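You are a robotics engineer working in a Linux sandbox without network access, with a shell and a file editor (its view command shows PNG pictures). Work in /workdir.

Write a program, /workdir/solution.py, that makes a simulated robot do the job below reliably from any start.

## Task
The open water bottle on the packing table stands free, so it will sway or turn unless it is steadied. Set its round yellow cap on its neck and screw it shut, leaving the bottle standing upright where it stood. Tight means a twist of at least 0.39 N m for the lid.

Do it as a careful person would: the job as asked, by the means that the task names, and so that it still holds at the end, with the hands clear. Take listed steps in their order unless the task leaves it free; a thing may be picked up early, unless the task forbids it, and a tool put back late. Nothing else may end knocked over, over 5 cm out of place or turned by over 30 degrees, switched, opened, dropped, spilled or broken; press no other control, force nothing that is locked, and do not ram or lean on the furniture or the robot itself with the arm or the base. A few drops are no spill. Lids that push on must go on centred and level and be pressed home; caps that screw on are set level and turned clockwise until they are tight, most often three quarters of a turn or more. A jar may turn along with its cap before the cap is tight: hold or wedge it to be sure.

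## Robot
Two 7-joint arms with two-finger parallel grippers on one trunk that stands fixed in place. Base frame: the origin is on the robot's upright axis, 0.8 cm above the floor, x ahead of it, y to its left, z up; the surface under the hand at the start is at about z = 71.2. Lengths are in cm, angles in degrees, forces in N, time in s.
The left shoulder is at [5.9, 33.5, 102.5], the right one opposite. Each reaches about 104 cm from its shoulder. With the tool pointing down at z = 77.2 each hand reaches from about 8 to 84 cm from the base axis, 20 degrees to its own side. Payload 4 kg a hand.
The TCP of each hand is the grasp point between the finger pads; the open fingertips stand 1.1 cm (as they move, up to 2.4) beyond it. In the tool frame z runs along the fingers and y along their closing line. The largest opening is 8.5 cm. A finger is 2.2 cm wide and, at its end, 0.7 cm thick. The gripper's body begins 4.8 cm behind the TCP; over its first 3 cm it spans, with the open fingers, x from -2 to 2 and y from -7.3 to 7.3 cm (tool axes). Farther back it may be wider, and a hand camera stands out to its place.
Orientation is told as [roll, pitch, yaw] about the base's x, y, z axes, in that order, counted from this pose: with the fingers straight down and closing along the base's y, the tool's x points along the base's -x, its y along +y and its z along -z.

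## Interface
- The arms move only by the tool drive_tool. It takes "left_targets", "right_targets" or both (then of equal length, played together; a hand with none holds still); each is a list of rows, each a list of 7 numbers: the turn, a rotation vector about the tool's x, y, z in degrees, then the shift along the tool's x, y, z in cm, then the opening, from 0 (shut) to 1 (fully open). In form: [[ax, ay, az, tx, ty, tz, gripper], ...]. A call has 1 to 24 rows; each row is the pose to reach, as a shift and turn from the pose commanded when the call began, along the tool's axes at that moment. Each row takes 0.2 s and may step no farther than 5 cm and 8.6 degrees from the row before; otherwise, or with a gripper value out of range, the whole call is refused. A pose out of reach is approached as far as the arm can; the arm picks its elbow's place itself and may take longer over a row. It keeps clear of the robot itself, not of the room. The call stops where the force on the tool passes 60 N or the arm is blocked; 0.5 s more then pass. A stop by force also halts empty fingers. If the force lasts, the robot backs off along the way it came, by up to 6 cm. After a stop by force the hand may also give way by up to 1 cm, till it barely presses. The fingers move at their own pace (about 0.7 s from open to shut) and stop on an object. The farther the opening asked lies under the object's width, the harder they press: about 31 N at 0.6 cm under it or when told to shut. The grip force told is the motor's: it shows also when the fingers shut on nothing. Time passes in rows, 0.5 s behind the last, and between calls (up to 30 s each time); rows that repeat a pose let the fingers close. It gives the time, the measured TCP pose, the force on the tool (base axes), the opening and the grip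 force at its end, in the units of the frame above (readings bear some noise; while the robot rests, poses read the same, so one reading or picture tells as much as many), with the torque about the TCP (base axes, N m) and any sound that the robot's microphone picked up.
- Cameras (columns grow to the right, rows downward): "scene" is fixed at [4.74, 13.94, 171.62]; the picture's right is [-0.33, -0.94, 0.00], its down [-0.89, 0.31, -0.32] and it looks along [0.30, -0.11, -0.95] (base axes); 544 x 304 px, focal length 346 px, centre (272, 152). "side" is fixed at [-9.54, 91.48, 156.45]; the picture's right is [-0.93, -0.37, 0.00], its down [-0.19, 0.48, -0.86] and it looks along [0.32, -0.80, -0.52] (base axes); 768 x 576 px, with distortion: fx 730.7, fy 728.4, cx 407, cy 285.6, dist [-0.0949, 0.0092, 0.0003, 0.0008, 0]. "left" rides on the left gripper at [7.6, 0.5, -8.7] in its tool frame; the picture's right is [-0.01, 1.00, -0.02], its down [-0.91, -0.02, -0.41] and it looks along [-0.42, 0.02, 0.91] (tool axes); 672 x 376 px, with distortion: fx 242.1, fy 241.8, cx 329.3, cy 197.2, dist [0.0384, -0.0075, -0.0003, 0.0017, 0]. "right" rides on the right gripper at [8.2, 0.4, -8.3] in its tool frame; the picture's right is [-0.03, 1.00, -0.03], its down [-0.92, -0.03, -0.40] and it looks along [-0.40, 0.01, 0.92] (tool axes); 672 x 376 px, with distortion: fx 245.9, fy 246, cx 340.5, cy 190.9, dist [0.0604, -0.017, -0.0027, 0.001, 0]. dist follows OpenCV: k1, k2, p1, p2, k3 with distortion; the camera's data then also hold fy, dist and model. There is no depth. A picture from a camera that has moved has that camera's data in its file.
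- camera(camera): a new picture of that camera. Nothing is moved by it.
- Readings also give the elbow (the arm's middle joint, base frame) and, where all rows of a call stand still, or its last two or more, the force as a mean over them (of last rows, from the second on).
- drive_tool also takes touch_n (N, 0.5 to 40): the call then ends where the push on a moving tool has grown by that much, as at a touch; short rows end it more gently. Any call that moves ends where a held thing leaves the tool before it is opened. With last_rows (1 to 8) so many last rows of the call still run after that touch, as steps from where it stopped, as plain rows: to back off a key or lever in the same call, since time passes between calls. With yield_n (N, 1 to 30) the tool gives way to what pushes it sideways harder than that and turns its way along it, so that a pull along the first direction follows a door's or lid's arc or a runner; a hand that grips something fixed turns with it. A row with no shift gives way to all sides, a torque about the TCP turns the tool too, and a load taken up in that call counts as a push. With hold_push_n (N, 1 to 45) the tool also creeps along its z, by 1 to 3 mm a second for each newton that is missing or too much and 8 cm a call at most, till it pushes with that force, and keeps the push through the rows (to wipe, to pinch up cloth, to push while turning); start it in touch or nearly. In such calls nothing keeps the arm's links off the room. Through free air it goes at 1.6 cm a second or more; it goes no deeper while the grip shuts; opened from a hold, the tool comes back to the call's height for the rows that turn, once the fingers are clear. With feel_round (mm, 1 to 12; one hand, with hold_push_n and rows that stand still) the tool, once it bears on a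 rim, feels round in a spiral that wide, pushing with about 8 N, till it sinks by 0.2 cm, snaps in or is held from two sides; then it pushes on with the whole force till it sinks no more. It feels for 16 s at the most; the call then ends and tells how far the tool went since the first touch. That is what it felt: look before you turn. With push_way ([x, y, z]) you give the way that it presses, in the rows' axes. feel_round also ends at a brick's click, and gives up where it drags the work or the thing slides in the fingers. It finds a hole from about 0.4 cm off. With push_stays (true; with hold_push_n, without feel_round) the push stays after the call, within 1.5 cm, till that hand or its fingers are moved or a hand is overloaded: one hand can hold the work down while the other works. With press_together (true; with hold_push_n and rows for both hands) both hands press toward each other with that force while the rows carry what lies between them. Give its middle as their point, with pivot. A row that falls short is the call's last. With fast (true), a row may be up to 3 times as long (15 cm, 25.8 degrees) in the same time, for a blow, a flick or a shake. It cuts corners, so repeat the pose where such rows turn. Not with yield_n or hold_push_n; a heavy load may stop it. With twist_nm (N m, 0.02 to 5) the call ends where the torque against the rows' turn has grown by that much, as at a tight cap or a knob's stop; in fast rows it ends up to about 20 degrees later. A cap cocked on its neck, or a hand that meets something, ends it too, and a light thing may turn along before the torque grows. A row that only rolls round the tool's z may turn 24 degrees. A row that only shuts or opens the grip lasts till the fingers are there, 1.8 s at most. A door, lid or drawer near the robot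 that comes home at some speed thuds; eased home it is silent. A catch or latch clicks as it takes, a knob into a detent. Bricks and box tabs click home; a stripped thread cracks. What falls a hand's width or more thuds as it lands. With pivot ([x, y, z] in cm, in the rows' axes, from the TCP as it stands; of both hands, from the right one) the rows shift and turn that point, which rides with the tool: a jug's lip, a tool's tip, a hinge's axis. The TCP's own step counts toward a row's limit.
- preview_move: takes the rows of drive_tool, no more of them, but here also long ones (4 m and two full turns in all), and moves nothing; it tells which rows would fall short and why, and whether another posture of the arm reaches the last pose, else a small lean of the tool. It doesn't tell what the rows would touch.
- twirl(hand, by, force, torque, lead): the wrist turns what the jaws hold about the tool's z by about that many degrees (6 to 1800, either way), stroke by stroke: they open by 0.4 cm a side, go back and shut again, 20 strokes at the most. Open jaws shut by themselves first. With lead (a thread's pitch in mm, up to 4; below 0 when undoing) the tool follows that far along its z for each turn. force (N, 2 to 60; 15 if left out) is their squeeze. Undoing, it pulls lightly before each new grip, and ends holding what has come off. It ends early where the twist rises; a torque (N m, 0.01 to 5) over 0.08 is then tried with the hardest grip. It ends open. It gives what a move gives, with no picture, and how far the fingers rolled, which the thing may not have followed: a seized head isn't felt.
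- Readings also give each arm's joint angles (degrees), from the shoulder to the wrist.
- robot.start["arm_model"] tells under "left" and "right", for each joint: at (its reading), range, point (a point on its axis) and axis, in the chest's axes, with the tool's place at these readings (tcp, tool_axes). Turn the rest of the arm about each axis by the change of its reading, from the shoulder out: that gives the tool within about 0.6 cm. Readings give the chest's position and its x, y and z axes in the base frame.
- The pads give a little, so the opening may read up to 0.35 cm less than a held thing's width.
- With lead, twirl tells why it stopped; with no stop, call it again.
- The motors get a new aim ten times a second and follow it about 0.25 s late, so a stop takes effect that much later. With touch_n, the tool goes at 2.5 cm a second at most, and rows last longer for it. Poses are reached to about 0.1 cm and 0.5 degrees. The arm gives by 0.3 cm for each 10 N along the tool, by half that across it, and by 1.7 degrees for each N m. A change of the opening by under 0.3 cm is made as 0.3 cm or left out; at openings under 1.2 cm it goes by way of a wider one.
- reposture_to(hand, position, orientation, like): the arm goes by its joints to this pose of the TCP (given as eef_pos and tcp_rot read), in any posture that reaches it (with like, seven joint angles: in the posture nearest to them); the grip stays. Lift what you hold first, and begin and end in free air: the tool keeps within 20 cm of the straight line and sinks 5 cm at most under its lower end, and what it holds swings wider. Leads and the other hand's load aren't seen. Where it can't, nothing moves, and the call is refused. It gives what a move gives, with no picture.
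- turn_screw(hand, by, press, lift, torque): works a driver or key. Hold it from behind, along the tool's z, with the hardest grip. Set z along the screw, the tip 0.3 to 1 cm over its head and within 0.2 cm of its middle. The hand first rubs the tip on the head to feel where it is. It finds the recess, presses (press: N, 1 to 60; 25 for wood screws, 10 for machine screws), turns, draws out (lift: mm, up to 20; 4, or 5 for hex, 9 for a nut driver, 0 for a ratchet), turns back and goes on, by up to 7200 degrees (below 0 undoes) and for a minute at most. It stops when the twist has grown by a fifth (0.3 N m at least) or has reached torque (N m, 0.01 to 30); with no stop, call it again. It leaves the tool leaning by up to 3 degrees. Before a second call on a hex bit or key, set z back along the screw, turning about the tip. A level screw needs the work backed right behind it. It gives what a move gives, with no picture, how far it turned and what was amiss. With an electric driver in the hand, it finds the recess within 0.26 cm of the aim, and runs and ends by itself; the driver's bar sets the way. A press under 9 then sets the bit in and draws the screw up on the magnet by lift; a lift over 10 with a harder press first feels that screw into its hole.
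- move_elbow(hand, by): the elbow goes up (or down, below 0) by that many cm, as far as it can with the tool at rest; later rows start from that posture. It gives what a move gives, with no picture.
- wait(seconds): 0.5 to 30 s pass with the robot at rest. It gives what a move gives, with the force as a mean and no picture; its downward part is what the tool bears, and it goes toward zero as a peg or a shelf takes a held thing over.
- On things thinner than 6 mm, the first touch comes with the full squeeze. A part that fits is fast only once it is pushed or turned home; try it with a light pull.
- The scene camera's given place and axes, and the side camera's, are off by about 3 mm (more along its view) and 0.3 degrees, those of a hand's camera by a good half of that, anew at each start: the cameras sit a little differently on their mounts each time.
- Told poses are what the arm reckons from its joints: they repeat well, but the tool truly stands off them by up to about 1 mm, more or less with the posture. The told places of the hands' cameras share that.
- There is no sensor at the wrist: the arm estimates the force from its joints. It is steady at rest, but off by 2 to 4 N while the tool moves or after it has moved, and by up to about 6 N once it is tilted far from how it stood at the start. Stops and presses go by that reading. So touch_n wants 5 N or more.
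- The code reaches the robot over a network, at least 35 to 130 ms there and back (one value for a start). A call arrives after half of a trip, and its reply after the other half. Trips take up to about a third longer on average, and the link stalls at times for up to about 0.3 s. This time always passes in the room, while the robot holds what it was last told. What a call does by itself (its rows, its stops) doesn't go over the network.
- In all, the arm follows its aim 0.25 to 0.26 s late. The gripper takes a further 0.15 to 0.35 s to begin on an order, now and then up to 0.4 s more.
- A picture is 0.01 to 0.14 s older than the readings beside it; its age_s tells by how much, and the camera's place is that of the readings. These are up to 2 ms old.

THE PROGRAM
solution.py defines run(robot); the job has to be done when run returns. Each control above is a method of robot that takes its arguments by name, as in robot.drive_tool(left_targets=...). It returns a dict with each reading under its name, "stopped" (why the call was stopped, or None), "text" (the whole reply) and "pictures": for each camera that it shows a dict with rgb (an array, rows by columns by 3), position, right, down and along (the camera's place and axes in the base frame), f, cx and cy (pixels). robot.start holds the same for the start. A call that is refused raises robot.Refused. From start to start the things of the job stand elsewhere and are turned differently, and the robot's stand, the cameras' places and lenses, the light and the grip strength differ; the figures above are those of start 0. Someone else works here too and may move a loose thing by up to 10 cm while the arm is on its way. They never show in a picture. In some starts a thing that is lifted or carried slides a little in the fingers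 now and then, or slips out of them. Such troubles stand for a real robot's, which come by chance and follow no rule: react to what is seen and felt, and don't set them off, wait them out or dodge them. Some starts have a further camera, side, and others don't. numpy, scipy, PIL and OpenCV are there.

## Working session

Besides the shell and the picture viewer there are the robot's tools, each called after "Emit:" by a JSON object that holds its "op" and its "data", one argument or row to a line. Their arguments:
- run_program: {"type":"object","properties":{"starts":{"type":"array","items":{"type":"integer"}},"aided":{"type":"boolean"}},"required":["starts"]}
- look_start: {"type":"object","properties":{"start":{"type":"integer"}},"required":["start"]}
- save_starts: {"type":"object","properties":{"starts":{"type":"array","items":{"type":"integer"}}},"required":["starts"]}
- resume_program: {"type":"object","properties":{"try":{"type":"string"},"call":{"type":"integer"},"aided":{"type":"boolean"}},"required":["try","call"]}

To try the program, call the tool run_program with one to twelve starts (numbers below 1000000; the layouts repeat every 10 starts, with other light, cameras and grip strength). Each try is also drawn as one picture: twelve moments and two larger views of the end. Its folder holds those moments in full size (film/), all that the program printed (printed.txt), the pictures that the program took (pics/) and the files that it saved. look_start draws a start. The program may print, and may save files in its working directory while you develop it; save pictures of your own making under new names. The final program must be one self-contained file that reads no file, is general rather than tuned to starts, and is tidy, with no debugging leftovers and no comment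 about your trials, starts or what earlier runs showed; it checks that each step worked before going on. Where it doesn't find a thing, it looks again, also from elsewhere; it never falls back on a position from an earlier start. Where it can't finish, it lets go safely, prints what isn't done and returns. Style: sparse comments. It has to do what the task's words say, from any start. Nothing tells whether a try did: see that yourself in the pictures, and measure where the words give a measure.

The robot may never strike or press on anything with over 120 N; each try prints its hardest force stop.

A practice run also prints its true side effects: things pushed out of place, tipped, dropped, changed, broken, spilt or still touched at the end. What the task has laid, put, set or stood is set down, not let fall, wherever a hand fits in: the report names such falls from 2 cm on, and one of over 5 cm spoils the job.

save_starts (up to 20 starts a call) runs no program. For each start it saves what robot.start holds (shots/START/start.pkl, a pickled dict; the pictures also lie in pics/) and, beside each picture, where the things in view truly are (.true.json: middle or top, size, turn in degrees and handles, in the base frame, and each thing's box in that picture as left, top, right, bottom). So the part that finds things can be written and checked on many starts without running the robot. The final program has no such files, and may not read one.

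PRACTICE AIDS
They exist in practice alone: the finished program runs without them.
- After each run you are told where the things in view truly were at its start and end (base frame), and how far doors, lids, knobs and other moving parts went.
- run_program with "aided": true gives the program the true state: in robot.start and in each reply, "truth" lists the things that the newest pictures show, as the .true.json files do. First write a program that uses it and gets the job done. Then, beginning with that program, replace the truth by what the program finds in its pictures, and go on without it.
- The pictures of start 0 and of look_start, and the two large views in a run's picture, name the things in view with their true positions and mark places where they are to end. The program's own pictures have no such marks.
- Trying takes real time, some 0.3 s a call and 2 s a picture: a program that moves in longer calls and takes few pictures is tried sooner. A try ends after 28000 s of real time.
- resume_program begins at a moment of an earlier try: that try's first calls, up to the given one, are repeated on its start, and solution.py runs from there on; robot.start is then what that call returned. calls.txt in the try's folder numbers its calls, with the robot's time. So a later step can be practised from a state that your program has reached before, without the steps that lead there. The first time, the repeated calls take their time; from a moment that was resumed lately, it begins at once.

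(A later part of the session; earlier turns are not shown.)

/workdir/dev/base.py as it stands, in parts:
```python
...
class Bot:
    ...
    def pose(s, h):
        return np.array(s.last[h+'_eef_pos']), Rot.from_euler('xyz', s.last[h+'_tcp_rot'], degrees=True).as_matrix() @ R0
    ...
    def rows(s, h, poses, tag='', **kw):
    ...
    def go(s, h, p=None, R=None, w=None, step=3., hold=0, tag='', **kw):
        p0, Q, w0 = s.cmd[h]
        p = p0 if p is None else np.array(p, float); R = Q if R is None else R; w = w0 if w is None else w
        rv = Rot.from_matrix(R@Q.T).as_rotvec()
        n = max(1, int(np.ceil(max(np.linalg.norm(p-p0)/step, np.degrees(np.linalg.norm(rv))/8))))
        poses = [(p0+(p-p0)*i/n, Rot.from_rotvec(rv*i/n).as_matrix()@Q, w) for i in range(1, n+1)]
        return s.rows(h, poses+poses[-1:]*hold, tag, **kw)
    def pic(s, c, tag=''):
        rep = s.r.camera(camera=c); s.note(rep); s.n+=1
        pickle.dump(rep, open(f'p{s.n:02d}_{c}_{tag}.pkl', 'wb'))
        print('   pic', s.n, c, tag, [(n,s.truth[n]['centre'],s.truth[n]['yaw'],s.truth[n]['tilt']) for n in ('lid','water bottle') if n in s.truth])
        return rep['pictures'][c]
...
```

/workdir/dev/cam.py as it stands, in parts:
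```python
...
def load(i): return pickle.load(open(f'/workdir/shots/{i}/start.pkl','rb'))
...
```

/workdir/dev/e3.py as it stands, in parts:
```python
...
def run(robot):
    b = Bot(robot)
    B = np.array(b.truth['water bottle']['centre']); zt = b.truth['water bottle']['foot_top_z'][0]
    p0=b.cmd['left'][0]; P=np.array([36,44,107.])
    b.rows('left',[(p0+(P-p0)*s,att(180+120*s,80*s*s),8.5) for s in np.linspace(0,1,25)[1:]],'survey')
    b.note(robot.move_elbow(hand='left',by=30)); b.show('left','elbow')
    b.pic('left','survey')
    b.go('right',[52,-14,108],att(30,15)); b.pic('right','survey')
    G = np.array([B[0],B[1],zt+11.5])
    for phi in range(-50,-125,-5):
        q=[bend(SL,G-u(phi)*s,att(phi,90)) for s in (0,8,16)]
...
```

```bash
cd /workdir; f(){ sed -e 's/ rot=.* err=/ e=/' -e 's/ stop=None//' -e 's/water bottle/B/' -e 's/ T=\[[^]]*\]//' -e 's/, /,/g' -e 's/  */ /g' | cut -c1-200; }; cat runs/011_start9/printed.txt | grep -v '^ *pic [1-3] ' | f | head -32; echo; grep -a 'left' runs/011_start12/printed.txt | grep -v pic | sed -e 's/ rot=.* o=/ o=/' | f | head -14
```

```text
survey t=5.4 left p=[35.99,44.01,107.03] e=[-0.01 0.01 0.03] [-0. 0.1 0.1] F=[-0.9,-0.5,0.1] o=8.53 g=0.0 q=[-66,32,3,114,-52,103,154]
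elbow t=6.3 left p=[35.99,44.01,106.98] e=[-0.01 0.01 -0.02] [-0.1 0.1 -0.1] F=[-0.9,-0.6,0.1] o=8.53 g=0.1 q=[-66,32,3,113,-52,103,154]
 t=10.9 right p=[51.98,-13.95,107.99] e=[-0.02 0.05 -0.01] [-0. -0. -0.2] F=[-0.4,-1.4,0.2] o=8.53 g=0.0 q=[11,16,-13,84,2,66,6]
phi -50 [[46. 87.]
 [42. 93.]
 [38. 95.]]
 t=14.0 left p=[57.94,19.45,102.88] e=[ 0.02 -0.01 -0.02] [-0. -0. -0.] F=[-3.5,1.9,1.4] o=8.53 g=0.0 q=[-30,44,-17,128,-110,76,175]
 t=16.0 left p=[58.13,19.43,87.58] e=[ 0.21 -0.03 3.68] [ 0.1 0.4 -0.3] F=[-1.7,0.6,0.6] o=8.53 g=0.0 q=[4,71,27,122,-122,117,175]
 pic 4 left pre [('lid',[86.9,-8.2,73.1],62.0,0),('B',[68.2,7.2,83.1],65.0,0)]
elbow t=17.0 left p=[58.12,19.45,87.61] e=[ 0.2 -0.01 3.71] [ 0.2 0.5 -0.2] F=[-1.6,0.5,0.7] o=8.53 g=0.0 q=[4,71,27,123,-122,117,175]
 t=18.4 left p=[64.58,11.72,87.54] e=[ 0.24 -0.08 3.64] [ 0. 0.5 -0.4] F=[-3.0,2.6,0.6] o=8.53 g=0.0 q=[11,68,20,113,-134,104,167]
 pic 5 left pre2 [('lid',[86.9,-8.2,73.1],62.0,0),('B',[68.2,7.2,83.1],65.0,0)]
 t=20.6 left p=[68.37,7.16,87.49] e=[ 0.17 -0.04 3.59] [ 0.1 0.5 -0.3] F=[-2.4,2.2,-0.4] o=8.53 g=0.0 q=[15,68,17,106,-140,95,163]
grip t=22.1 left p=[68.37,7.15,87.56] e=[ 0.17 -0.05 3.66] [ 0.1 0.6 -0.3] F=[-2.8,1.2,0.9] o=5.83 g=0.7 q=[15,68,17,106,-140,95,163]
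 pic 6 left grip [('lid',[86.9,-8.2,73.1],62.0,0),('B',[68.3,7.2,83.1],65.0,1)]
lean 24 17.237004050619788 33.06917344373788
 t=25.9 right p=[86.45,-8.28,89.25] e=[0.03 0.07 0.05] [-0.2 -0.1 0.1] F=[-0.2,-0.9,3.6] o=5.51 g=0.0 q=[17,73,-5,12,5,71,0]
 pic 7 right near [('lid',[86.9,-8.2,73.1],62.0,0),('B',[68.3,7.2,83.1],65.0,1)]
 t=27.6 right p=[86.43,-8.33,77.72] e=[0.01 0.02 0.02] [-0.2 -0.1 0.1] F=[0.9,0.5,1.8] o=5.51 g=0.1 q=[16,76,-5,26,5,54,-1]
 pic 8 right near2 [('lid',[86.9,-8.2,73.1],62.0,0),('B',[68.3,7.2,83.1],65.0,1)]
touch t=32.0 right p=[86.42,-8.33,74.71] e=[-0. 0.02 1.01] [-0.2 0. 0.1] F=[0.0,-1.5,2.9] o=5.51 g=0.4 q=[16,78,-4,27,5,51,-1] stop=stopped in row 19 (right hand): the force on the tool changed by as 
 TEXT ["right joints allow a turn about the tool's z of: [180.0,-180.0]","stopped in row 19 (right hand): the force on the tool changed by as much as was asked; the commanded pose now lies on the row'
touch dz [-0.00398424 0.01768845 -0.48683577]
 t=32.8 right p=[86.5,-8.3,75.22] e=[0.08 0.03 0.01] [ 0. -0.1 -0. ] F=[1.2,-2.2,0.8] o=5.51 g=0.1 q=[16,78,-4,26,5,52,-1]
grip t=34.2 right p=[86.48,-8.3,75.27] e=[0.06 0.03 0.06] [ 0. -0.1 -0. ] F=[0.1,-1.6,1.2] o=3.13 g=29.2 q=[16,78,-4,26,5,52,-1]
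 pic 9 right grip [('lid',[86.8,-8.1,73.2],62.0,0),('B',[68.3,7.2,83.1],65.0,1)]
 t=37.1 right p=[86.22,-8.42,92.94] e=[-0.2 -0.07 -6.27] [ 0.3 -0.3 0.1] F=[0.1,0.2,0.7] o=3.13 g=28.8 q=[17,74,-1,2,0,79,0]
 pic 10 right lift [('lid',[86.6,-8.2,90.9],62.0,1),('B',[68.3,7.2,83.1],65.0,1)]
 t=39.5 right p=[72.98,0.32,91.5] e=[-0.13 -0.09 -6.35] [ 0.2 -0.3 0.2] F=[1.2,-0.2,1.6] o=3.13 g=28.9 q=[13,58,-20,45,-1,62,48]
 pic 11 right aside [('lid',[73.1,0.8,89.4],113.0,0),('B',[68.3,7.2,83.1],65.0,1)]
 t=40.8 right p=[68.58,5.79,91.84] e=[ 0.47 -0.95 -6.01] [-0.2 -0.9 -0.6] F=[6.3,-9.2,4.3] o=3.13 g=29.0 q=[18,53,-18,53,0,56,41]
 pic 12 right over [('lid',[68.7,6.2,89.8],112.0,1),('B',[67.2,8.8,83.3],60.0,10)]

survey t=5.3 left p=[35.97,43.97,107.0] o=8.51 g=0.1 q=[67,-54,111,115,-28,70,119]
elbow t=7.6 left p=[36.01,44.01,107.01] o=8.51 g=0.0 q=[90,-34,154,114,-45,92,145]
 t=13.6 left p=[27.88,42.28,103.08] o=8.51 g=0.1 q=[65,-48,146,130,-36,81,156]
 t=15.6 left p=[27.88,42.27,84.02] o=8.51 g=0.1 q=[59,-86,143,121,-12,57,149]
elbow t=17.5 left p=[27.86,42.26,84.05] o=8.51 g=0.2 q=[76,-76,164,121,-31,69,175]
 t=18.9 left p=[34.34,34.58,84.09] o=8.51 g=0.0 q=[70,-91,143,131,-26,38,163]
 t=20.7 left p=[38.18,30.01,84.09] o=8.51 g=0.0 q=[72,-103,134,135,-20,21,154]
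grip t=21.8 left p=[38.18,30.05,84.1] o=5.96 g=5.2 q=[72,-103,134,135,-20,21,154]
 hold t=47.1 left p=[38.17,30.06,84.09] o=5.96 g=4.5 q=[72,-103,134,135,-20,21,154]
firm t=50.4 left p=[38.13,30.11,84.12] o=5.29 g=18.5 q=[72,-103,134,135,-20,22,154]
 hold t=58.7 left p=[38.14,30.11,84.13] o=5.29 g=18.8 q=[72,-103,134,135,-20,22,154]
 hold t=68.4 left p=[38.14,30.12,84.12] o=5.29 g=18.7 q=[72,-103,134,135,-20,22,154]
 hold t=79.1 left p=[38.15,30.11,84.12] o=5.29 g=18.6 q=[72,-103,134,135,-20,22,154]
 hold t=88.6 left p=[38.15,30.09,84.12] o=5.29 g=18.2 q=[73,-102,134,134,-20,23,153] stop=stopped in row 17 (right hand): the torque grew by the amount asked; the commanded pose is now the measured on
```

```bash
cd /workdir; f(){ sed -e 's/ rot=.* err=/ e=/' -e 's/ stop=None//' -e 's/water bottle/B/' -e 's/ q=.*//' -e 's/, /,/g' -e 's/  */ /g' | cut -c1-170; }; cat runs/011_start12/printed.txt | f | sed -n '/pic 12/,$p' | grep -v '^ t=\|TEXT' ; grep -h 'dz\|^lean\|pic 13' runs/011_start{5,0,12}/printed.txt | f; awk '{printf "%s:%s ",$1,$2}' runs/011_start12/calls.txt
```

```text
 pic 12 right over [('lid',[38.1,29.9,96.1],115.0,0),('B',[38.2,30.0,83.3],-159.0,0)]
seat t=42.4 right p=[38.12,29.71,96.61] e=[-0.11 -0.07 1.65] [0.3 0. 0.3] F=[-2.1,-0.3,2.2] T=[0.0,-0.33,-0.21] o=3.16 g=40.8
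 pic 13 right on [('lid',[38.1,29.9,94.6],115.0,0),('B',[38.2,30.0,83.3],-159.0,0)]
seat dz 0.6542330175780648 rise 21.349999999999994
turn t=47.1 right p=[38.03,29.84,96.53] e=[ 0.03 -0.05 -0.01] [ 0. -0.1 -0.2] F=[-2.3,-2.6,-0.6] T=[0.48,-0.25,-0.08] o=3.16 g=40.6
 hold t=47.1 left p=[38.17,30.06,84.09] e=[-0.03 0.06 -0.01] [-0. -0. -0.] F=[-4.8,-0.5,-1.9] T=[-0.18,-0.29,0.7] o=5.96 g=4.5
firm t=50.4 left p=[38.13,30.11,84.12] e=[-0.07 0.11 0.02] [-0.2 -0.2 -0. ] F=[-5.5,-0.4,-1.9] T=[-0.17,-0.36,0.69] o=5.29 g=18.5
 pic 14 right open1 [('lid',[38.2,30.0,93.9],44.0,0),('B',[38.2,30.0,83.3],-159.0,0)]
 pic 15 right open2 [('lid',[38.3,29.9,93.9],44.0,0),('B',[38.3,29.9,83.3],-159.0,0)]
turn t=58.7 right p=[38.0,29.85,96.5] e=[-0. -0.04 0.03] [ 0. 0. -0.1] F=[-1.0,0.9,2.9] T=[-0.02,-0.24,-0.13] o=3.16 g=40.7
 hold t=58.7 left p=[38.14,30.11,84.13] e=[-0.06 0.11 0.03] [-0.1 -0.2 -0.1] F=[-5.4,-0.2,-1.9] T=[-0.05,-0.41,0.59] o=5.29 g=18.8
turn t=68.4 right p=[38.02,29.87,96.42] e=[ 0.02 -0.02 0.02] [-0.1 -0. -0.2] F=[0.0,-0.8,0.3] T=[0.28,-0.05,-0.02] o=3.16 g=40.8
 hold t=68.4 left p=[38.14,30.12,84.12] e=[-0.06 0.12 0.02] [-0.1 -0.1 -0. ] F=[-4.9,0.2,-1.7] T=[-0.16,-0.34,0.55] o=5.29 g=18.7
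turn t=79.1 right p=[38.02,29.86,96.34] e=[ 0.02 -0.03 0.01] [ 0. -0. 0.2] F=[-1.0,0.1,0.6] T=[-0.03,0.02,-0.11] o=3.16 g=41.0
 hold t=79.1 left p=[38.15,30.11,84.12] e=[-0.05 0.11 0.02] [-0.1 -0.1 -0. ] F=[-4.7,0.1,-1.6] T=[-0.26,-0.34,0.58] o=5.29 g=18.6
turn t=88.6 right p=[38.03,29.83,96.25] e=[ 0.03 -0.06 -0.01] [-0.4 -0. 12.2] F=[0.2,0.4,-0.3] T=[0.03,0.05,-0.28] o=3.11 g=41.0
 hold t=88.6 left p=[38.15,30.09,84.12] e=[-0.05 0.09 0.02] [-0.2 -0.2 -0.9] F=[-4.9,-2.1,-2.6] T=[-0.08,-0.36,0.88] o=5.29 g=18.2
 hold t=89.8 left p=[38.16,30.09,84.12] e=[-0.04 0.09 0.02] [-0.2 -0.2 -1.2] F=[-4.5,-2.0,-2.8] T=[-0.18,-0.35,0.8] o=5.29 g=18.4
 pic 16 right end [('lid',[38.2,29.9,93.6],136.0,0),('B',[38.2,30.0,83.3],-159.0,0)]
 pic 17 left end [('lid',[38.3,30.0,93.6],136.0,0),('B',[38.3,30.0,83.3],-159.0,0)]
lean 36 16.14433878028348 35.13212110163092
touch dz [ 0.07960265 -0.04985187 -0.4334832 ]
 pic 13 right on [('lid',[74.3,14.9,93.2],-164.0,1),('B',[74.5,14.9,81.9],-32.0,0)]
seat dz 0.5665167955283863 rise 21.25
lean 0 29.91512757457947 66.06088274736153
touch dz [ 0. -0.02 -0.51]
 pic 13 right on [('lid',[26.2,12.3,92.5],-151.0,0),('B',[26.2,12.3,81.9],161.0,0)]
seat dz 0.030000000000001137 rise 20.690000000000012
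lean 10 34.62680190304094 63.03807004803629
touch dz [ 0.01641048 -0.00127529 -0.54576698]
 pic 13 right on [('lid',[38.1,29.9,94.6],115.0,0),('B',[38.2,30.0,83.3],-159.0,0)]
seat dz 0.6542330175780648 rise 21.349999999999994
1:5.3 2:7.6 3:7.7 4:12.2 5:12.2 6:13.6 7:13.7 8:15.6 9:15.7 10:17.5 11:18.9 12:18.9 13:20.7 14:21.8 15:21.9 16:24.1 17:24.1 18:25.5 19:25.5 20:29.7 21:30.5 22:31.9 23:31.9 24:34.3 25:34.3 26:37.6 27:37.7 28:39.0 29:39.1 30:42.4 31:42.5 32:47.1 33:48.6 34:50.4 35:50.4 36:52.8 37:52.9 38:54.5 39:58.7 40:60.0 41:62.5 42:63.9 43:68.4 44:69.6 45:71.9 46:73.7 47:79.1 48:80.2 49:82.6 50:84.0 51:88.6 52:89.8 53:90.7 54:90.7 55:92.1 56:93.2 57:93.3 
```

```bash
cd /workdir; echo 'def run(robot): pass' > solution.py
```

```text
(no output)
```

Emit:
{"op": "resume_program", "data": {
  "try": "011_start12",
  "call": 50
}}

```text
start 12: the program ran to its end; ended at 84 s after 0 calls; force stops 0; side effects: water bottle broken; water bottle is still touched; water bottle/cap is still touched; picture: runs/012_start12/film.png
truly, at the start (base frame, cm): water bottle middle [38.2, 30.0, 83.3], turned -159.0 degrees; storage box rear latch middle [61.4, 12.2, 86.6], turned to 92.0 degrees (shut 0.0, open 120.0); lid middle [40.9, -9.2, 73.3], turned 51.0 degrees; spare zip bag middle [56.5, 1.4, 72.8]; spare zip bag middle [56.9, 2.2, 73.0]; spare zip bag middle [56.6, 1.6, 72.9]; spare zip bag middle [56.8, 2.3, 72.7]; spare zip bag middle [57.0, 1.9, 72.8]; spare zip bag middle [57.1, 1.8, 72.6]; cotton swab pack middle [63.0, -11.3, 77.1], turned 85.0 degrees; cotton swab pack middle [63.4, -11.1, 75.3], turned 85.0 degrees; cotton swab pack middle [63.4, -18.3, 78.9], turned 84.0 degrees; cotton swab middle [69.4, 12.8, 75.6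], turned 99.0 degrees; cotton swab pack middle [65.3, -10.2, 73.5], turned 85.0 degrees; sponge middle [52.3, 31.5, 74.2]; cotton swab middle [69.5, 17.2, 77.4], turned 151.0 degrees
truly, at the end (base frame, cm): water bottle middle [38.3, 30.0, 83.3], turned -159.0 degrees; lid middle [38.3, 30.0, 93.7], turned -166.0 degrees; sponge middle [52.3, 31.5, 74.2]; storage box rear latch middle [61.4, 12.2, 86.6], turned to 92.0 degrees (shut 0.0, open 120.0); cotton swab middle [65.6, 23.4, 74.7], turned 101.0 degrees; cotton swab middle [66.3, 22.7, 75.4], turned 103.0 degrees; cotton swab middle [66.6, 22.8, 74.4], turned 83.0 degrees; cotton swab middle [67.6, 25.9, 73.9], turned 162.0 degrees; cotton swab middle [68.0, 22.4, 77.6], turned 112.0 degrees; cotton swab middle [67.8, 23.0, 74.9], turned 105.0 degrees; cotton swab middle [67.7, 23.8, 73.6], turned 86.0 degrees; card packing tray middle [64.7, 45.1, 75.6], turned 87.0 degrees; cotton swab middle [67.8, 23.2, 74.3], turned -103.0 degrees; cotton swab middle [68.2, 21.2, 76.7], turned -78.0 degrees; cotton swab middle [68.3, 20.6, 75.9], turned 113.0 degrees; cotton swab middle [69.3, 24.7, 75.1], turned -161.0 degrees
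truly, parts that move: storage box rear latch turns from 0 (shut) to 120 (open) degrees: 92 at the start, 92 to 92 on the way, 92 at the end
```

Emit:
{"op": "resume_program", "data": {
  "try": "011_start12",
  "call": 33
}}

```text
start 12: the program ran to its end; ended at 49 s after 0 calls; force stops 0; side effects: water bottle is still touched; picture: runs/013_start12/film.png
truly, at the start (base frame, cm): water bottle middle [38.2, 30.0, 83.3], turned -159.0 degrees; storage box rear latch middle [61.4, 12.2, 86.6], turned to 92.0 degrees (shut 0.0, open 120.0); lid middle [40.9, -9.2, 73.3], turned 51.0 degrees; spare zip bag middle [56.5, 1.4, 72.8]; spare zip bag middle [56.9, 2.2, 73.0]; spare zip bag middle [56.6, 1.6, 72.9]; spare zip bag middle [56.8, 2.3, 72.7]; spare zip bag middle [57.0, 1.9, 72.8]; spare zip bag middle [57.1, 1.8, 72.6]; cotton swab pack middle [63.0, -11.3, 77.1], turned 85.0 degrees; cotton swab pack middle [63.4, -11.1, 75.3], turned 85.0 degrees; cotton swab pack middle [63.4, -18.3, 78.9], turned 84.0 degrees; cotton swab middle [69.4, 12.8, 75.6], turned 99.0 degrees; cotton swab pack middle [65.3, -10.2, 73.5], turned 85.0 degrees; sponge middle [52.3, 31.5, 74.2]; cotton swab middle [69.5, 17.2, 77.4], turned 151.0 degrees
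truly, at the end (base frame, cm): water bottle middle [38.2, 30.0, 83.3], turned -159.0 degrees; lid middle [38.2, 30.0, 93.9], turned 43.0 degrees; sponge middle [52.3, 31.5, 74.2]; storage box rear latch middle [61.4, 12.2, 86.6], turned to 92.0 degrees (shut 0.0, open 120.0); cotton swab middle [65.6, 23.4, 74.7], turned 101.0 degrees; cotton swab middle [66.3, 22.7, 75.4], turned 103.0 degrees; cotton swab middle [67.6, 25.9, 73.9], turned 162.0 degrees; cotton swab middle [68.0, 22.4, 77.6], turned 112.0 degrees; cotton swab middle [67.8, 23.0, 74.9], turned 105.0 degrees; card packing tray middle [64.7, 45.1, 75.6], turned 87.0 degrees; cotton swab middle [68.2, 21.2, 76.7], turned -78.0 degrees; cotton swab middle [69.3, 24.7, 75.1], turned -161.0 degrees; cotton swab middle [69.0, 20.8, 77.3], turned 87.0 degrees; cotton swab middle [69.8, 25.5, 75.9], turned -134.0 degrees; cotton swab middle [70.0, 27.2, 74.0], turned -167.0 degrees; cotton swab middle [70.4, 21.4, 77.2], turned 143.0 degrees
truly, parts that move: storage box rear latch turns from 0 (shut) to 120 (open) degrees: 92 at the start, 92 to 92 on the way, 92 at the end
```

Emit:
{"op": "resume_program", "data": {
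  "try": "011_start12",
  "call": 35
}}

```text
start 12: the program ran to its end; ended at 50 s after 0 calls; force stops 0; side effects: water bottle broken; water bottle is still touched; picture: runs/014_start12/film.png
truly, at the start (base frame, cm): water bottle middle [38.2, 30.0, 83.3], turned -159.0 degrees; storage box rear latch middle [61.4, 12.2, 86.6], turned to 92.0 degrees (shut 0.0, open 120.0); lid middle [40.9, -9.2, 73.3], turned 51.0 degrees; spare zip bag middle [56.5, 1.4, 72.8]; spare zip bag middle [56.9, 2.2, 73.0]; spare zip bag middle [56.6, 1.6, 72.9]; spare zip bag middle [56.8, 2.3, 72.7]; spare zip bag middle [57.0, 1.9, 72.8]; spare zip bag middle [57.1, 1.8, 72.6]; cotton swab pack middle [63.0, -11.3, 77.1], turned 85.0 degrees; cotton swab pack middle [63.4, -11.1, 75.3], turned 85.0 degrees; cotton swab pack middle [63.4, -18.3, 78.9], turned 84.0 degrees; cotton swab middle [69.4, 12.8, 75.6], turned 99.0 degrees; cotton swab pack middle [65.3, -10.2, 73.5], turned 85.0 degrees; sponge middle [52.3, 31.5, 74.2]; cotton swab middle [69.5, 17.2, 77.4], turned 151.0 degrees
truly, at the end (base frame, cm): water bottle middle [38.3, 30.0, 83.3], turned -159.0 degrees; lid middle [38.3, 30.0, 93.9], turned 44.0 degrees; sponge middle [52.3, 31.5, 74.2]; storage box rear latch middle [61.4, 12.2, 86.6], turned to 92.0 degrees (shut 0.0, open 120.0); cotton swab middle [65.6, 23.4, 74.7], turned 101.0 degrees; cotton swab middle [66.3, 22.7, 75.4], turned 103.0 degrees; cotton swab middle [66.6, 22.8, 74.4], turned 83.0 degrees; cotton swab middle [67.6, 25.9, 73.9], turned 162.0 degrees; cotton swab middle [68.0, 22.4, 77.6], turned 112.0 degrees; cotton swab middle [67.8, 23.0, 74.9], turned 105.0 degrees; cotton swab middle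 [67.7, 23.8, 73.6], turned 86.0 degrees; card packing tray middle [64.7, 45.1, 75.6], turned 87.0 degrees; cotton swab middle [67.8, 23.2, 74.3], turned -103.0 degrees; cotton swab middle [68.2, 21.2, 76.7], turned -78.0 degrees; cotton swab middle [68.3, 20.6, 75.9], turned 113.0 degrees; cotton swab middle [69.3, 24.7, 75.1], turned -161.0 degrees
truly, parts that move: storage box rear latch turns from 0 (shut) to 120 (open) degrees: 92 at the start, 92 to 92 on the way, 92 at the end
```

```bash
cd /workdir; python3 - <<'E'
import pickle,glob,cv2,numpy as np
ims=[]
for f in ['011_start12/p06','011_start12/p14','011_start12/p17','011_start12/p01','011_start12/p04','011_start12/p11','011_start5/p01','011_start5/p11','011_start5/p13']:
    f=glob.glob('runs/'+f+'*.pkl')[0]; im=list(pickle.load(open(f,'rb'))['pictures'].values())[0]['rgb'][:,:,::-1].copy()
    cv2.putText(im,f[5:-4],(5,15),0,0.5,(0,0,255),1); ims.append(im)
cv2.imwrite('dev/s.png',np.vstack([np.hstack(ims[i:i+3]) for i in (0,3,6)]))
E
```

```text
(no output)
```

View /workdir/dev/s.png

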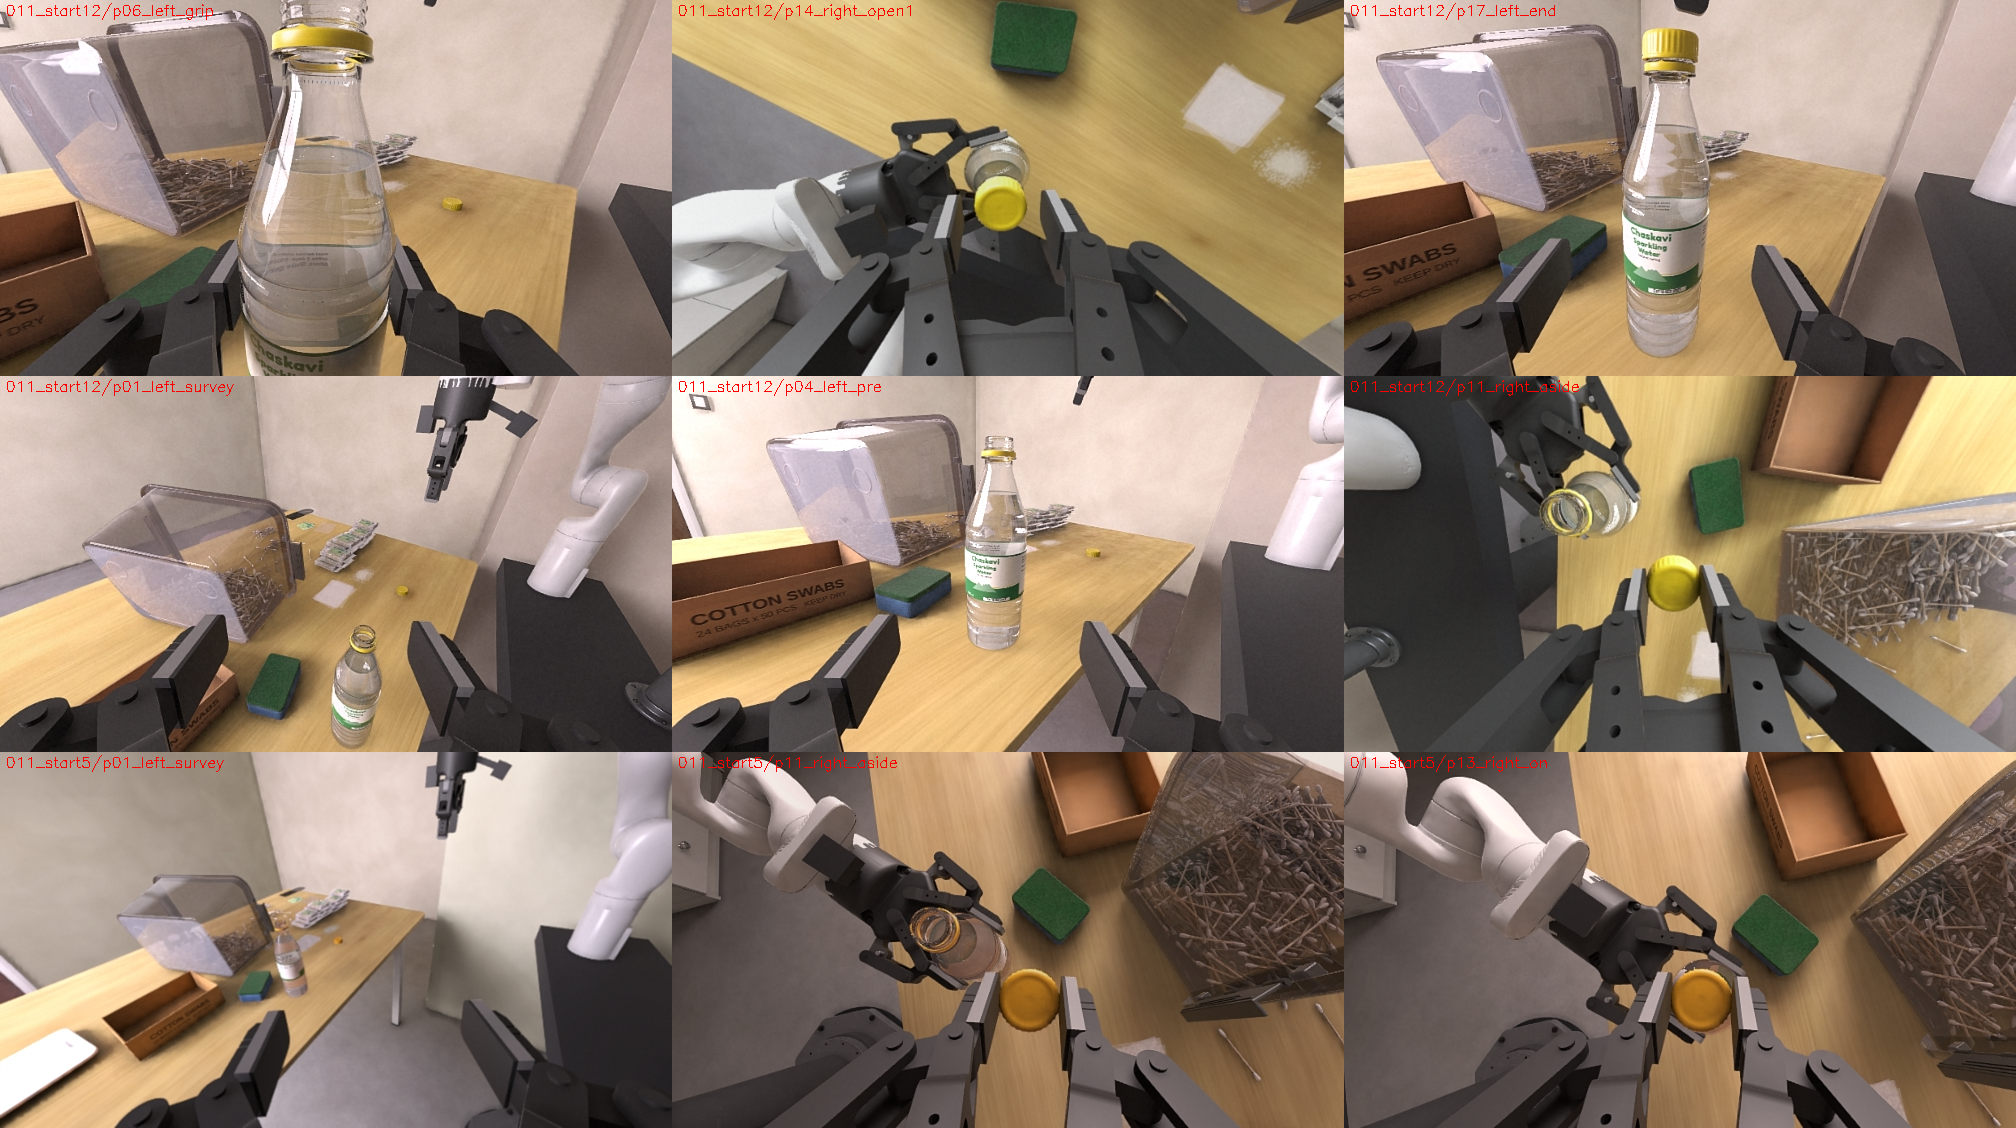

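```bash
cd /workdir; cat > dev/e2.py <<'E'
def run(robot):
    b = Bot(robot)
    b.show=lambda *a: None
    for w in (5.54,5.23,4.92):
        rep=b.go('left', w=w); print(w, rep['time'], b.last['left_opening'], b.last['left_finger_force'])
    rep=robot.wait(seconds=2); print(rep['left_finger_force'])
E
cat dev/base.py dev/e2.py > solution.py
```

```text
(no output)
```

Emit:
{"op": "resume_program", "data": {
  "try": "011_start12",
  "call": 33
}}

```text
start 12: the program ran to its end; ended at 56 s after 4 calls; force stops 0; side effects: water bottle broken; water bottle is still touched; picture: runs/015_start12/film.png
truly, at the start (base frame, cm): water bottle middle [38.2, 30.0, 83.3], turned -159.0 degrees; storage box rear latch middle [61.4, 12.2, 86.6], turned to 92.0 degrees (shut 0.0, open 120.0); lid middle [40.9, -9.2, 73.3], turned 51.0 degrees; spare zip bag middle [56.5, 1.4, 72.8]; spare zip bag middle [56.9, 2.2, 73.0]; spare zip bag middle [56.6, 1.6, 72.9]; spare zip bag middle [56.8, 2.3, 72.7]; spare zip bag middle [57.0, 1.9, 72.8]; spare zip bag middle [57.1, 1.8, 72.6]; cotton swab pack middle [63.0, -11.3, 77.1], turned 85.0 degrees; cotton swab pack middle [63.4, -11.1, 75.3], turned 85.0 degrees; cotton swab pack middle [63.4, -18.3, 78.9], turned 84.0 degrees; cotton swab middle [69.4, 12.8, 75.6], turned 99.0 degrees; cotton swab pack middle [65.3, -10.2, 73.5], turned 85.0 degrees; sponge middle [52.3, 31.5, 74.2]; cotton swab middle [69.5, 17.2, 77.4], turned 151.0 degrees
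truly, at the end (base frame, cm): water bottle middle [38.3, 30.0, 83.3], turned -158.0 degrees; lid middle [38.3, 30.0, 93.9], turned 44.0 degrees; sponge middle [52.3, 31.5, 74.2]; storage box rear latch middle [61.4, 12.2, 86.6], turned to 92.0 degrees (shut 0.0, open 120.0); cotton swab middle [65.6, 23.4, 74.7], turned 101.0 degrees; cotton swab middle [66.3, 22.7, 75.4], turned 103.0 degrees; cotton swab middle [66.6, 22.8, 74.4], turned 83.0 degrees; cotton swab middle [67.6, 25.9, 73.9], turned 162.0 degrees; cotton swab middle [68.0, 22.4, 77.6], turned 112.0 degrees; cotton swab middle [67.8, 23.0, 74.9], turned 105.0 degrees; cotton swab middle [67.7, 23.8, 73.6], turned 86.0 degrees; card packing tray middle [64.7, 45.1, 75.6], turned 87.0 degrees; cotton swab middle [67.8, 23.2, 74.3], turned -103.0 degrees; cotton swab middle [68.2, 21.2, 76.7], turned -78.0 degrees; cotton swab middle [68.3, 20.6, 75.9], turned 113.0 degrees; cotton swab middle [69.3, 24.7, 75.1], turned -161.0 degrees
truly, parts that move: storage box rear latch turns from 0 (shut) to 120 (open) degrees: 92 at the start, 92 to 92 on the way, 92 at the end
5.54 50.1 5.77 12.1
5.23 51.5 5.49 16.4
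4.92 53.2 5.21 13.2
15.8
```

```bash
cd /workdir; sed -i 's/(5.54,5.23,4.92)/(5.54,5.23)/' dev/e2.py; cat dev/base.py dev/e2.py > solution.py
```

```text
(no output)
```

Emit:
{"op": "resume_program", "data": {
  "try": "011_start12",
  "call": 33
}}

```text
start 12: the program ran to its end; ended at 54 s after 3 calls; force stops 0; side effects: water bottle is still touched; picture: runs/016_start12/film.png
truly, at the start (base frame, cm): water bottle middle [38.2, 30.0, 83.3], turned -159.0 degrees; storage box rear latch middle [61.4, 12.2, 86.6], turned to 92.0 degrees (shut 0.0, open 120.0); lid middle [40.9, -9.2, 73.3], turned 51.0 degrees; spare zip bag middle [56.5, 1.4, 72.8]; spare zip bag middle [56.9, 2.2, 73.0]; spare zip bag middle [56.6, 1.6, 72.9]; spare zip bag middle [56.8, 2.3, 72.7]; spare zip bag middle [57.0, 1.9, 72.8]; spare zip bag middle [57.1, 1.8, 72.6]; cotton swab pack middle [63.0, -11.3, 77.1], turned 85.0 degrees; cotton swab pack middle [63.4, -11.1, 75.3], turned 85.0 degrees; cotton swab pack middle [63.4, -18.3, 78.9], turned 84.0 degrees; cotton swab middle [69.4, 12.8, 75.6], turned 99.0 degrees; cotton swab pack middle [65.3, -10.2, 73.5], turned 85.0 degrees; sponge middle [52.3, 31.5, 74.2]; cotton swab middle [69.5, 17.2, 77.4], turned 151.0 degrees
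truly, at the end (base frame, cm): water bottle middle [38.3, 30.0, 83.3], turned -159.0 degrees; lid middle [38.3, 30.0, 93.9], turned 44.0 degrees; sponge middle [52.3, 31.5, 74.2]; storage box rear latch middle [61.4, 12.2, 86.6], turned to 92.0 degrees (shut 0.0, open 120.0); cotton swab middle [65.6, 23.4, 74.7], turned 101.0 degrees; cotton swab middle [66.3, 22.7, 75.4], turned 103.0 degrees; cotton swab middle [66.6, 22.8, 74.4], turned 83.0 degrees; cotton swab middle [67.6, 25.9, 73.9], turned 162.0 degrees; cotton swab middle [68.0, 22.4, 77.6], turned 112.0 degrees; cotton swab middle [67.8, 23.0, 74.9], turned 105.0 degrees; cotton swab middle [67.7, 23.8, 73.6], turned 86.0 degrees; card packing tray middle [64.7, 45.1, 75.6], turned 87.0 degrees; cotton swab middle [67.8, 23.2, 74.3], turned -103.0 degrees; cotton swab middle [68.2, 21.2, 76.7], turned -78.0 degrees; cotton swab middle [68.3, 20.6, 75.9], turned 113.0 degrees; cotton swab middle [69.3, 24.7, 75.1], turned -161.0 degrees
truly, parts that move: storage box rear latch turns from 0 (shut) to 120 (open) degrees: 92 at the start, 92 to 92 on the way, 92 at the end
5.54 50.1 5.77 12.1
5.23 51.5 5.49 16.4
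16.5
```

```bash
cd /workdir; cat > dev/e2.py <<'E'
def run(robot):
    b = Bot(robot)
    b.show=lambda *a: None
    b.cmd['right'][2]=0
    b.go('left', w=5.6); print(b.last['left_opening'], b.last['left_finger_force'])
    L0=b.pose('left')[1]
    def tw(): return round(Rot.from_matrix(b.pose('left')[1]@L0.T).as_rotvec(degrees=True)[2],2)
    for k in range(3):
        p,R,w=b.cmd['right']
        rep=b.rows('right',[(p-Z*.001*a, Rot.from_euler('z',-a,degrees=True).as_matrix()@R,0) for a in np.arange(1,25 if k==0 else 10)*3.5],twist_nm=.6)
        print('turned',Rot.from_matrix(b.pose('right')[1]@R.T).as_rotvec(degrees=True)[2].round(1), tw(), rep['left_torque'][2], rep['right_torque'][2], rep['left_finger_force'], rep['left_opening'])
        b.pic('left','turned')
    b.go('right', w=4.5, tag='open'); print(tw())
    b.go('left', w=8.5)
E
cat dev/base.py dev/e2.py | sed "s/print('   TEXT'.*/print(rep['stopped'])/" > solution.py
```

```text
(no output)
```

Emit:
{"op": "resume_program", "data": {
  "try": "003_start3",
  "call": 56,
  "aided": true
}}

```text
start 3: the program ran to its end; ended at 79 s after 9 calls; force stops 0; side effects: none; picture: runs/017_start3/film.png
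truly, at the start (base frame, cm): water bottle middle [53.8, 15.4, 81.7], turned -174.0 degrees; storage box rear latch middle [79.3, 16.3, 85.1], turned to 92.0 degrees (shut 0.0, open 120.0); sponge middle [69.1, 29.5, 72.7]; cotton swab middle [84.1, 27.5, 76.1], turned 121.0 degrees
truly, at the end (base frame, cm): water bottle middle [53.9, 15.3, 81.7], turned 100.0 degrees; lid middle [53.9, 15.3, 92.1], turned 129.0 degrees; sponge middle [69.1, 29.5, 72.7]; storage box rear latch middle [79.3, 16.3, 85.1], turned to 92.0 degrees (shut 0.0, open 120.0); spare zip bag middle [76.5, 5.6, 71.4]; spare zip bag middle [76.4, 5.7, 71.2]; spare zip bag middle [76.3, 4.8, 71.2]; spare zip bag middle [76.4, 5.0, 71.4]; spare zip bag middle [76.7, 5.5, 71.3]; spare zip bag middle [76.9, 5.4, 71.1]; cotton swab middle [81.5, 28.1, 73.1], turned 111.0 degrees; cotton swab middle [82.3, 27.5, 73.9], turned 113.0 degrees; cotton swab middle [82.7, 27.6, 72.9], turned 93.0 degrees; cotton swab middle [84.1, 27.5, 76.1], turned 121.0 degrees; cotton swab middle [84.5, 26.3, 75.2], turned -69.0 degrees; cotton swab middle [84.7, 25.7, 74.3], turned 123.0 degrees
truly, parts that move: storage box rear latch turns from 0 (shut) to 120 (open) degrees: 92 at the start, 92 to 92 on the way, 92 at the end
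stopped in row 1 (left hand): the held thing left the tool; the commanded pose is now the measured one
5.92 11.2
turned -83.7 -0.3 -0.69 0.2 5.7 5.81
   pic 1 left turned [('lid', [53.8, 15.3, 92.1], -169.0, 0), ('water bottle', [53.8, 15.3, 81.7], 155.0, 0)]
turned -30.9 -0.7 -0.71 0.07 10.4 5.81
   pic 2 left turned [('lid', [53.8, 15.3, 92.1], 160.0, 0), ('water bottle', [53.8, 15.3, 81.7], 127.0, 0)]
turned -30.9 -0.5 -0.88 0.17 11.5 5.85
   pic 3 left turned [('lid', [53.8, 15.3, 92.1], 129.0, 0), ('water bottle', [53.8, 15.3, 81.7], 100.0, 0)]
0.1
```

```bash
cd /workdir; cat > dev/e2.py <<'E'
DZ,DD=0.6,0
WS=(5.85,5.54,5.23,4.92,4.6,4.2)
def run(robot):
    b = Bot(robot)
    b.show=lambda *a: None
    b.go('left', w=8.5); p,R,_=b.cmd['left']
    b.go('left', p+Z*DZ+R[:,2]*DD)
    for w in WS:
        rep=b.go('left', w=w); print(w, b.last['left_opening'], b.last['left_finger_force'])
E
sed -i "s/print('   TEXT'.*/print('   STOP',rep['stopped'][:90])/" dev/base.py; cat dev/base.py dev/e2.py > solution.py
```

```text
(no output)
```

Emit:
{"op": "resume_program", "data": {
  "try": "011_start12",
  "call": 33
}}

```text
start 12: the program ran to its end; ended at 59 s after 8 calls; force stops 0; side effects: water bottle broken; water bottle is still touched; picture: runs/018_start12/film.png
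truly, at the start (base frame, cm): water bottle middle [38.2, 30.0, 83.3], turned -159.0 degrees; storage box rear latch middle [61.4, 12.2, 86.6], turned to 92.0 degrees (shut 0.0, open 120.0); lid middle [40.9, -9.2, 73.3], turned 51.0 degrees; spare zip bag middle [56.5, 1.4, 72.8]; spare zip bag middle [56.9, 2.2, 73.0]; spare zip bag middle [56.6, 1.6, 72.9]; spare zip bag middle [56.8, 2.3, 72.7]; spare zip bag middle [57.0, 1.9, 72.8]; spare zip bag middle [57.1, 1.8, 72.6]; cotton swab pack middle [63.0, -11.3, 77.1], turned 85.0 degrees; cotton swab pack middle [63.4, -11.1, 75.3], turned 85.0 degrees; cotton swab pack middle [63.4, -18.3, 78.9], turned 84.0 degrees; cotton swab middle [69.4, 12.8, 75.6], turned 99.0 degrees; cotton swab pack middle [65.3, -10.2, 73.5], turned 85.0 degrees; sponge middle [52.3, 31.5, 74.2]; cotton swab middle [69.5, 17.2, 77.4], turned 151.0 degrees
truly, at the end (base frame, cm): water bottle middle [38.3, 29.9, 83.3], turned -158.0 degrees; lid middle [38.3, 29.9, 93.9], turned 44.0 degrees; sponge middle [52.3, 31.5, 74.2]; storage box rear latch middle [61.4, 12.2, 86.6], turned to 92.0 degrees (shut 0.0, open 120.0); cotton swab middle [65.6, 23.4, 74.7], turned 101.0 degrees; cotton swab middle [66.3, 22.7, 75.4], turned 103.0 degrees; cotton swab middle [66.6, 22.8, 74.4], turned 83.0 degrees; cotton swab middle [68.0, 22.4, 77.6], turned 112.0 degrees; cotton swab middle [67.6, 25.9, 73.9], turned 162.0 degrees; cotton swab middle [67.8, 23.0, 74.9], turned 105.0 degrees; cotton swab middle [67.7, 23.8, 73.6], turned 86.0 degrees; card packing tray middle [64.7, 45.1, 75.6], turned 87.0 degrees; cotton swab middle [67.8, 23.2, 74.3], turned -103.0 degrees; cotton swab middle [68.2, 21.2, 76.7], turned -78.0 degrees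; cotton swab middle [68.3, 20.6, 75.9], turned 113.0 degrees; cotton swab middle [69.3, 24.7, 75.1], turned -161.0 degrees
truly, parts that move: storage box rear latch turns from 0 (shut) to 120 (open) degrees: 92 at the start, 92 to 92 on the way, 92 at the end
5.85 5.96 5.0
5.54 5.77 11.4
5.23 5.52 13.9
4.92 5.21 15.8
4.6 4.93 19.1
4.2 4.59 28.4
```

```bash
cd /workdir; sed -i 's/^DZ,DD=.*/DZ,DD=-3,0/' dev/e2.py; cat dev/base.py dev/e2.py > solution.py
```

```text
(no output)
```

Emit:
{"op": "resume_program", "data": {
  "try": "011_start12",
  "call": 33
}}

```text
start 12: the program ran to its end; ended at 60 s after 8 calls; force stops 0; side effects: water bottle broken; water bottle is still touched; picture: runs/019_start12/film.png
truly, at the start (base frame, cm): water bottle middle [38.2, 30.0, 83.3], turned -159.0 degrees; storage box rear latch middle [61.4, 12.2, 86.6], turned to 92.0 degrees (shut 0.0, open 120.0); lid middle [40.9, -9.2, 73.3], turned 51.0 degrees; spare zip bag middle [56.5, 1.4, 72.8]; spare zip bag middle [56.9, 2.2, 73.0]; spare zip bag middle [56.6, 1.6, 72.9]; spare zip bag middle [56.8, 2.3, 72.7]; spare zip bag middle [57.0, 1.9, 72.8]; spare zip bag middle [57.1, 1.8, 72.6]; cotton swab pack middle [63.0, -11.3, 77.1], turned 85.0 degrees; cotton swab pack middle [63.4, -11.1, 75.3], turned 85.0 degrees; cotton swab pack middle [63.4, -18.3, 78.9], turned 84.0 degrees; cotton swab middle [69.4, 12.8, 75.6], turned 99.0 degrees; cotton swab pack middle [65.3, -10.2, 73.5], turned 85.0 degrees; sponge middle [52.3, 31.5, 74.2]; cotton swab middle [69.5, 17.2, 77.4], turned 151.0 degrees
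truly, at the end (base frame, cm): water bottle middle [38.3, 29.9, 83.3], turned -157.0 degrees; lid middle [38.3, 29.9, 93.9], turned 45.0 degrees; sponge middle [52.3, 31.5, 74.2]; cotton swab middle [65.6, 23.4, 74.7], turned 101.0 degrees; cotton swab middle [66.3, 22.7, 75.4], turned 103.0 degrees; storage box rear latch middle [61.4, 12.2, 86.6], turned to 92.0 degrees (shut 0.0, open 120.0); cotton swab middle [66.6, 22.8, 74.4], turned 83.0 degrees; cotton swab middle [67.6, 25.9, 73.9], turned 162.0 degrees; cotton swab middle [68.0, 22.4, 77.6], turned 112.0 degrees; cotton swab middle [67.7, 23.8, 73.6], turned 86.0 degrees; cotton swab middle [67.8, 23.0, 74.9], turned 105.0 degrees; cotton swab middle [67.8, 23.2, 74.3], turned -103.0 degrees; card packing tray middle [64.7, 45.1, 75.6], turned 87.0 degrees; cotton swab middle [68.2, 21.2, 76.7], turned -78.0 degrees; cotton swab middle [68.3, 20.6, 75.9], turned 113.0 degrees; cotton swab middle [69.3, 24.7, 75.1], turned -161.0 degrees
truly, parts that move: storage box rear latch turns from 0 (shut) to 120 (open) degrees: 92 at the start, 92 to 92 on the way, 92 at the end
5.85 5.96 5.0
5.54 5.77 11.1
5.23 5.29 31.8
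4.92 5.21 15.6
4.6 4.87 19.9
4.2 4.65 24.8
```

```bash
cd /workdir; cat > dev/e2.py <<'E'
WS=(5.54,5.23,4.92)
def run(robot):
    b = Bot(robot)
    b.show=lambda *a: None
    p,R,_=b.cmd['left']
    print(robot.preview_move(left_targets=[[0,0,0,0,0,0.1,.7]]))
    for i,w in enumerate(WS):
        rep=b.go('left', p+R[:,2]*.06*((i+1)%2), w=w); print(w, (rep['time'], rep['left_opening'], rep['left_finger_force']),end=' ')
        for k in range(16):
            rep=robot.camera(camera='scene'); print(f"{rep['time']}:{rep['left_opening']}/{rep['left_finger_force']}",end=' ')
        print()
E
cat dev/base.py dev/e2.py > solution.py
```

```text
(no output)
```

Emit:
{"op": "resume_program", "data": {
  "try": "011_start12",
  "call": 33
}}

```text
start 12: the program crashed; ended at 50 s after 3 calls; force stops 0; side effects: water bottle is still touched; picture: runs/020_start12/film.png
truly, at the start (base frame, cm): water bottle middle [38.2, 30.0, 83.3], turned -159.0 degrees; storage box rear latch middle [61.4, 12.2, 86.6], turned to 92.0 degrees (shut 0.0, open 120.0); lid middle [40.9, -9.2, 73.3], turned 51.0 degrees; spare zip bag middle [56.5, 1.4, 72.8]; spare zip bag middle [56.9, 2.2, 73.0]; spare zip bag middle [56.6, 1.6, 72.9]; spare zip bag middle [56.8, 2.3, 72.7]; spare zip bag middle [57.0, 1.9, 72.8]; spare zip bag middle [57.1, 1.8, 72.6]; cotton swab pack middle [63.0, -11.3, 77.1], turned 85.0 degrees; cotton swab pack middle [63.4, -11.1, 75.3], turned 85.0 degrees; cotton swab pack middle [63.4, -18.3, 78.9], turned 84.0 degrees; cotton swab middle [69.4, 12.8, 75.6], turned 99.0 degrees; cotton swab pack middle [65.3, -10.2, 73.5], turned 85.0 degrees; sponge middle [52.3, 31.5, 74.2]; cotton swab middle [69.5, 17.2, 77.4],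 turned 151.0 degrees
truly, at the end (base frame, cm): water bottle middle [38.2, 30.0, 83.3], turned -159.0 degrees; lid middle [38.2, 30.0, 93.9], turned 43.0 degrees; sponge middle [52.3, 31.5, 74.2]; storage box rear latch middle [61.4, 12.2, 86.6], turned to 92.0 degrees (shut 0.0, open 120.0); cotton swab middle [65.6, 23.4, 74.7], turned 101.0 degrees; cotton swab middle [66.3, 22.7, 75.4], turned 103.0 degrees; cotton swab middle [66.6, 22.8, 74.4], turned 83.0 degrees; cotton swab middle [67.6, 25.9, 73.9], turned 162.0 degrees; cotton swab middle [68.0, 22.4, 77.6], turned 112.0 degrees; cotton swab middle [67.8, 23.0, 74.9], turned 105.0 degrees; cotton swab middle [67.7, 23.8, 73.6], turned 86.0 degrees; card packing tray middle [64.7, 45.1, 75.6], turned 87.0 degrees; cotton swab middle [67.8, 23.2, 74.3], turned -103.0 degrees; cotton swab middle [68.2, 21.2, 76.7], turned -78.0 degrees; cotton swab middle [68.3, 20.6, 75.9], turned 113.0 degrees; cotton swab middle [69.3, 24.7, 75.1], turned -161.0 degrees
truly, parts that move: storage box rear latch turns from 0 (shut) to 120 (open) degrees: 92 at the start, 92 to 92 on the way, 92 at the end
{'stopped': None, 'text': 'every row is in reach', 'every row is in reach': '', 'pictures': {}}
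5.54 (50.3, 5.71, 14.2) Traceback (most recent call last):
  File "<frozen runpy>", line 203, in _run_module_as_main
  File "<frozen runpy>", line 88, in _run_code
  File "solution.py", line 54, in run
    rep=robot.camera(camera='scene'); print(f"{rep['time']}:{rep['left_opening']}/{rep['left_finger_force']}",end=' ')
                                               ~~~^^^^^^^^
KeyError: 'time'
```

```bash
cd /workdir; cat > dev/e2.py <<'E'
def run(robot):
    b = Bot(robot)
    b.show=lambda *a: None
    b.cmd['right'][2]=0
    b.go('left', w=5.9); b.go('left', w=5.58); print(b.last['left_opening'], b.last['left_finger_force'])
    L0=b.pose('left')[1]
    def tw(): return round(Rot.from_matrix(b.pose('left')[1]@L0.T).as_rotvec(degrees=True)[2],2)
    b.go('right', b.cmd['right'][0]-Z*.5); print(b.last['right_eef_pos'], b.last['right_ft_force'])
    for k in range(6):
        p,R,w=b.cmd['right']
        rep=b.rows('right',[(p-Z*.001*a, Rot.from_euler('z',-a,degrees=True).as_matrix()@R,0) for a in np.arange(1,15 if k==0 else 4)*3.5])
        print('turned',Rot.from_matrix(b.pose('right')[1]@b.cmd['right'][1].T).as_rotvec(degrees=True)[2].round(1), tw(), rep['left_torque'][2], rep['right_torque'][2], rep['left_finger_force'], rep['left_opening'],b.last['right_eef_pos'], b.last['right_ft_force'])
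        b.pic('left','turned')
    b.go('right', b.pose('right')[0]+Z*.1)
    b.go('right', w=4.5, tag='open'); print(tw())
    b.go('left', w=5.23)
    print([(r['left_opening'],r['left_finger_force']) for r in [robot.wait(seconds=.5) for i in range(8)]])
    b.go('left', w=8.5)
E
cat dev/base.py dev/e2.py > solution.py
```

```text
(no output)
```

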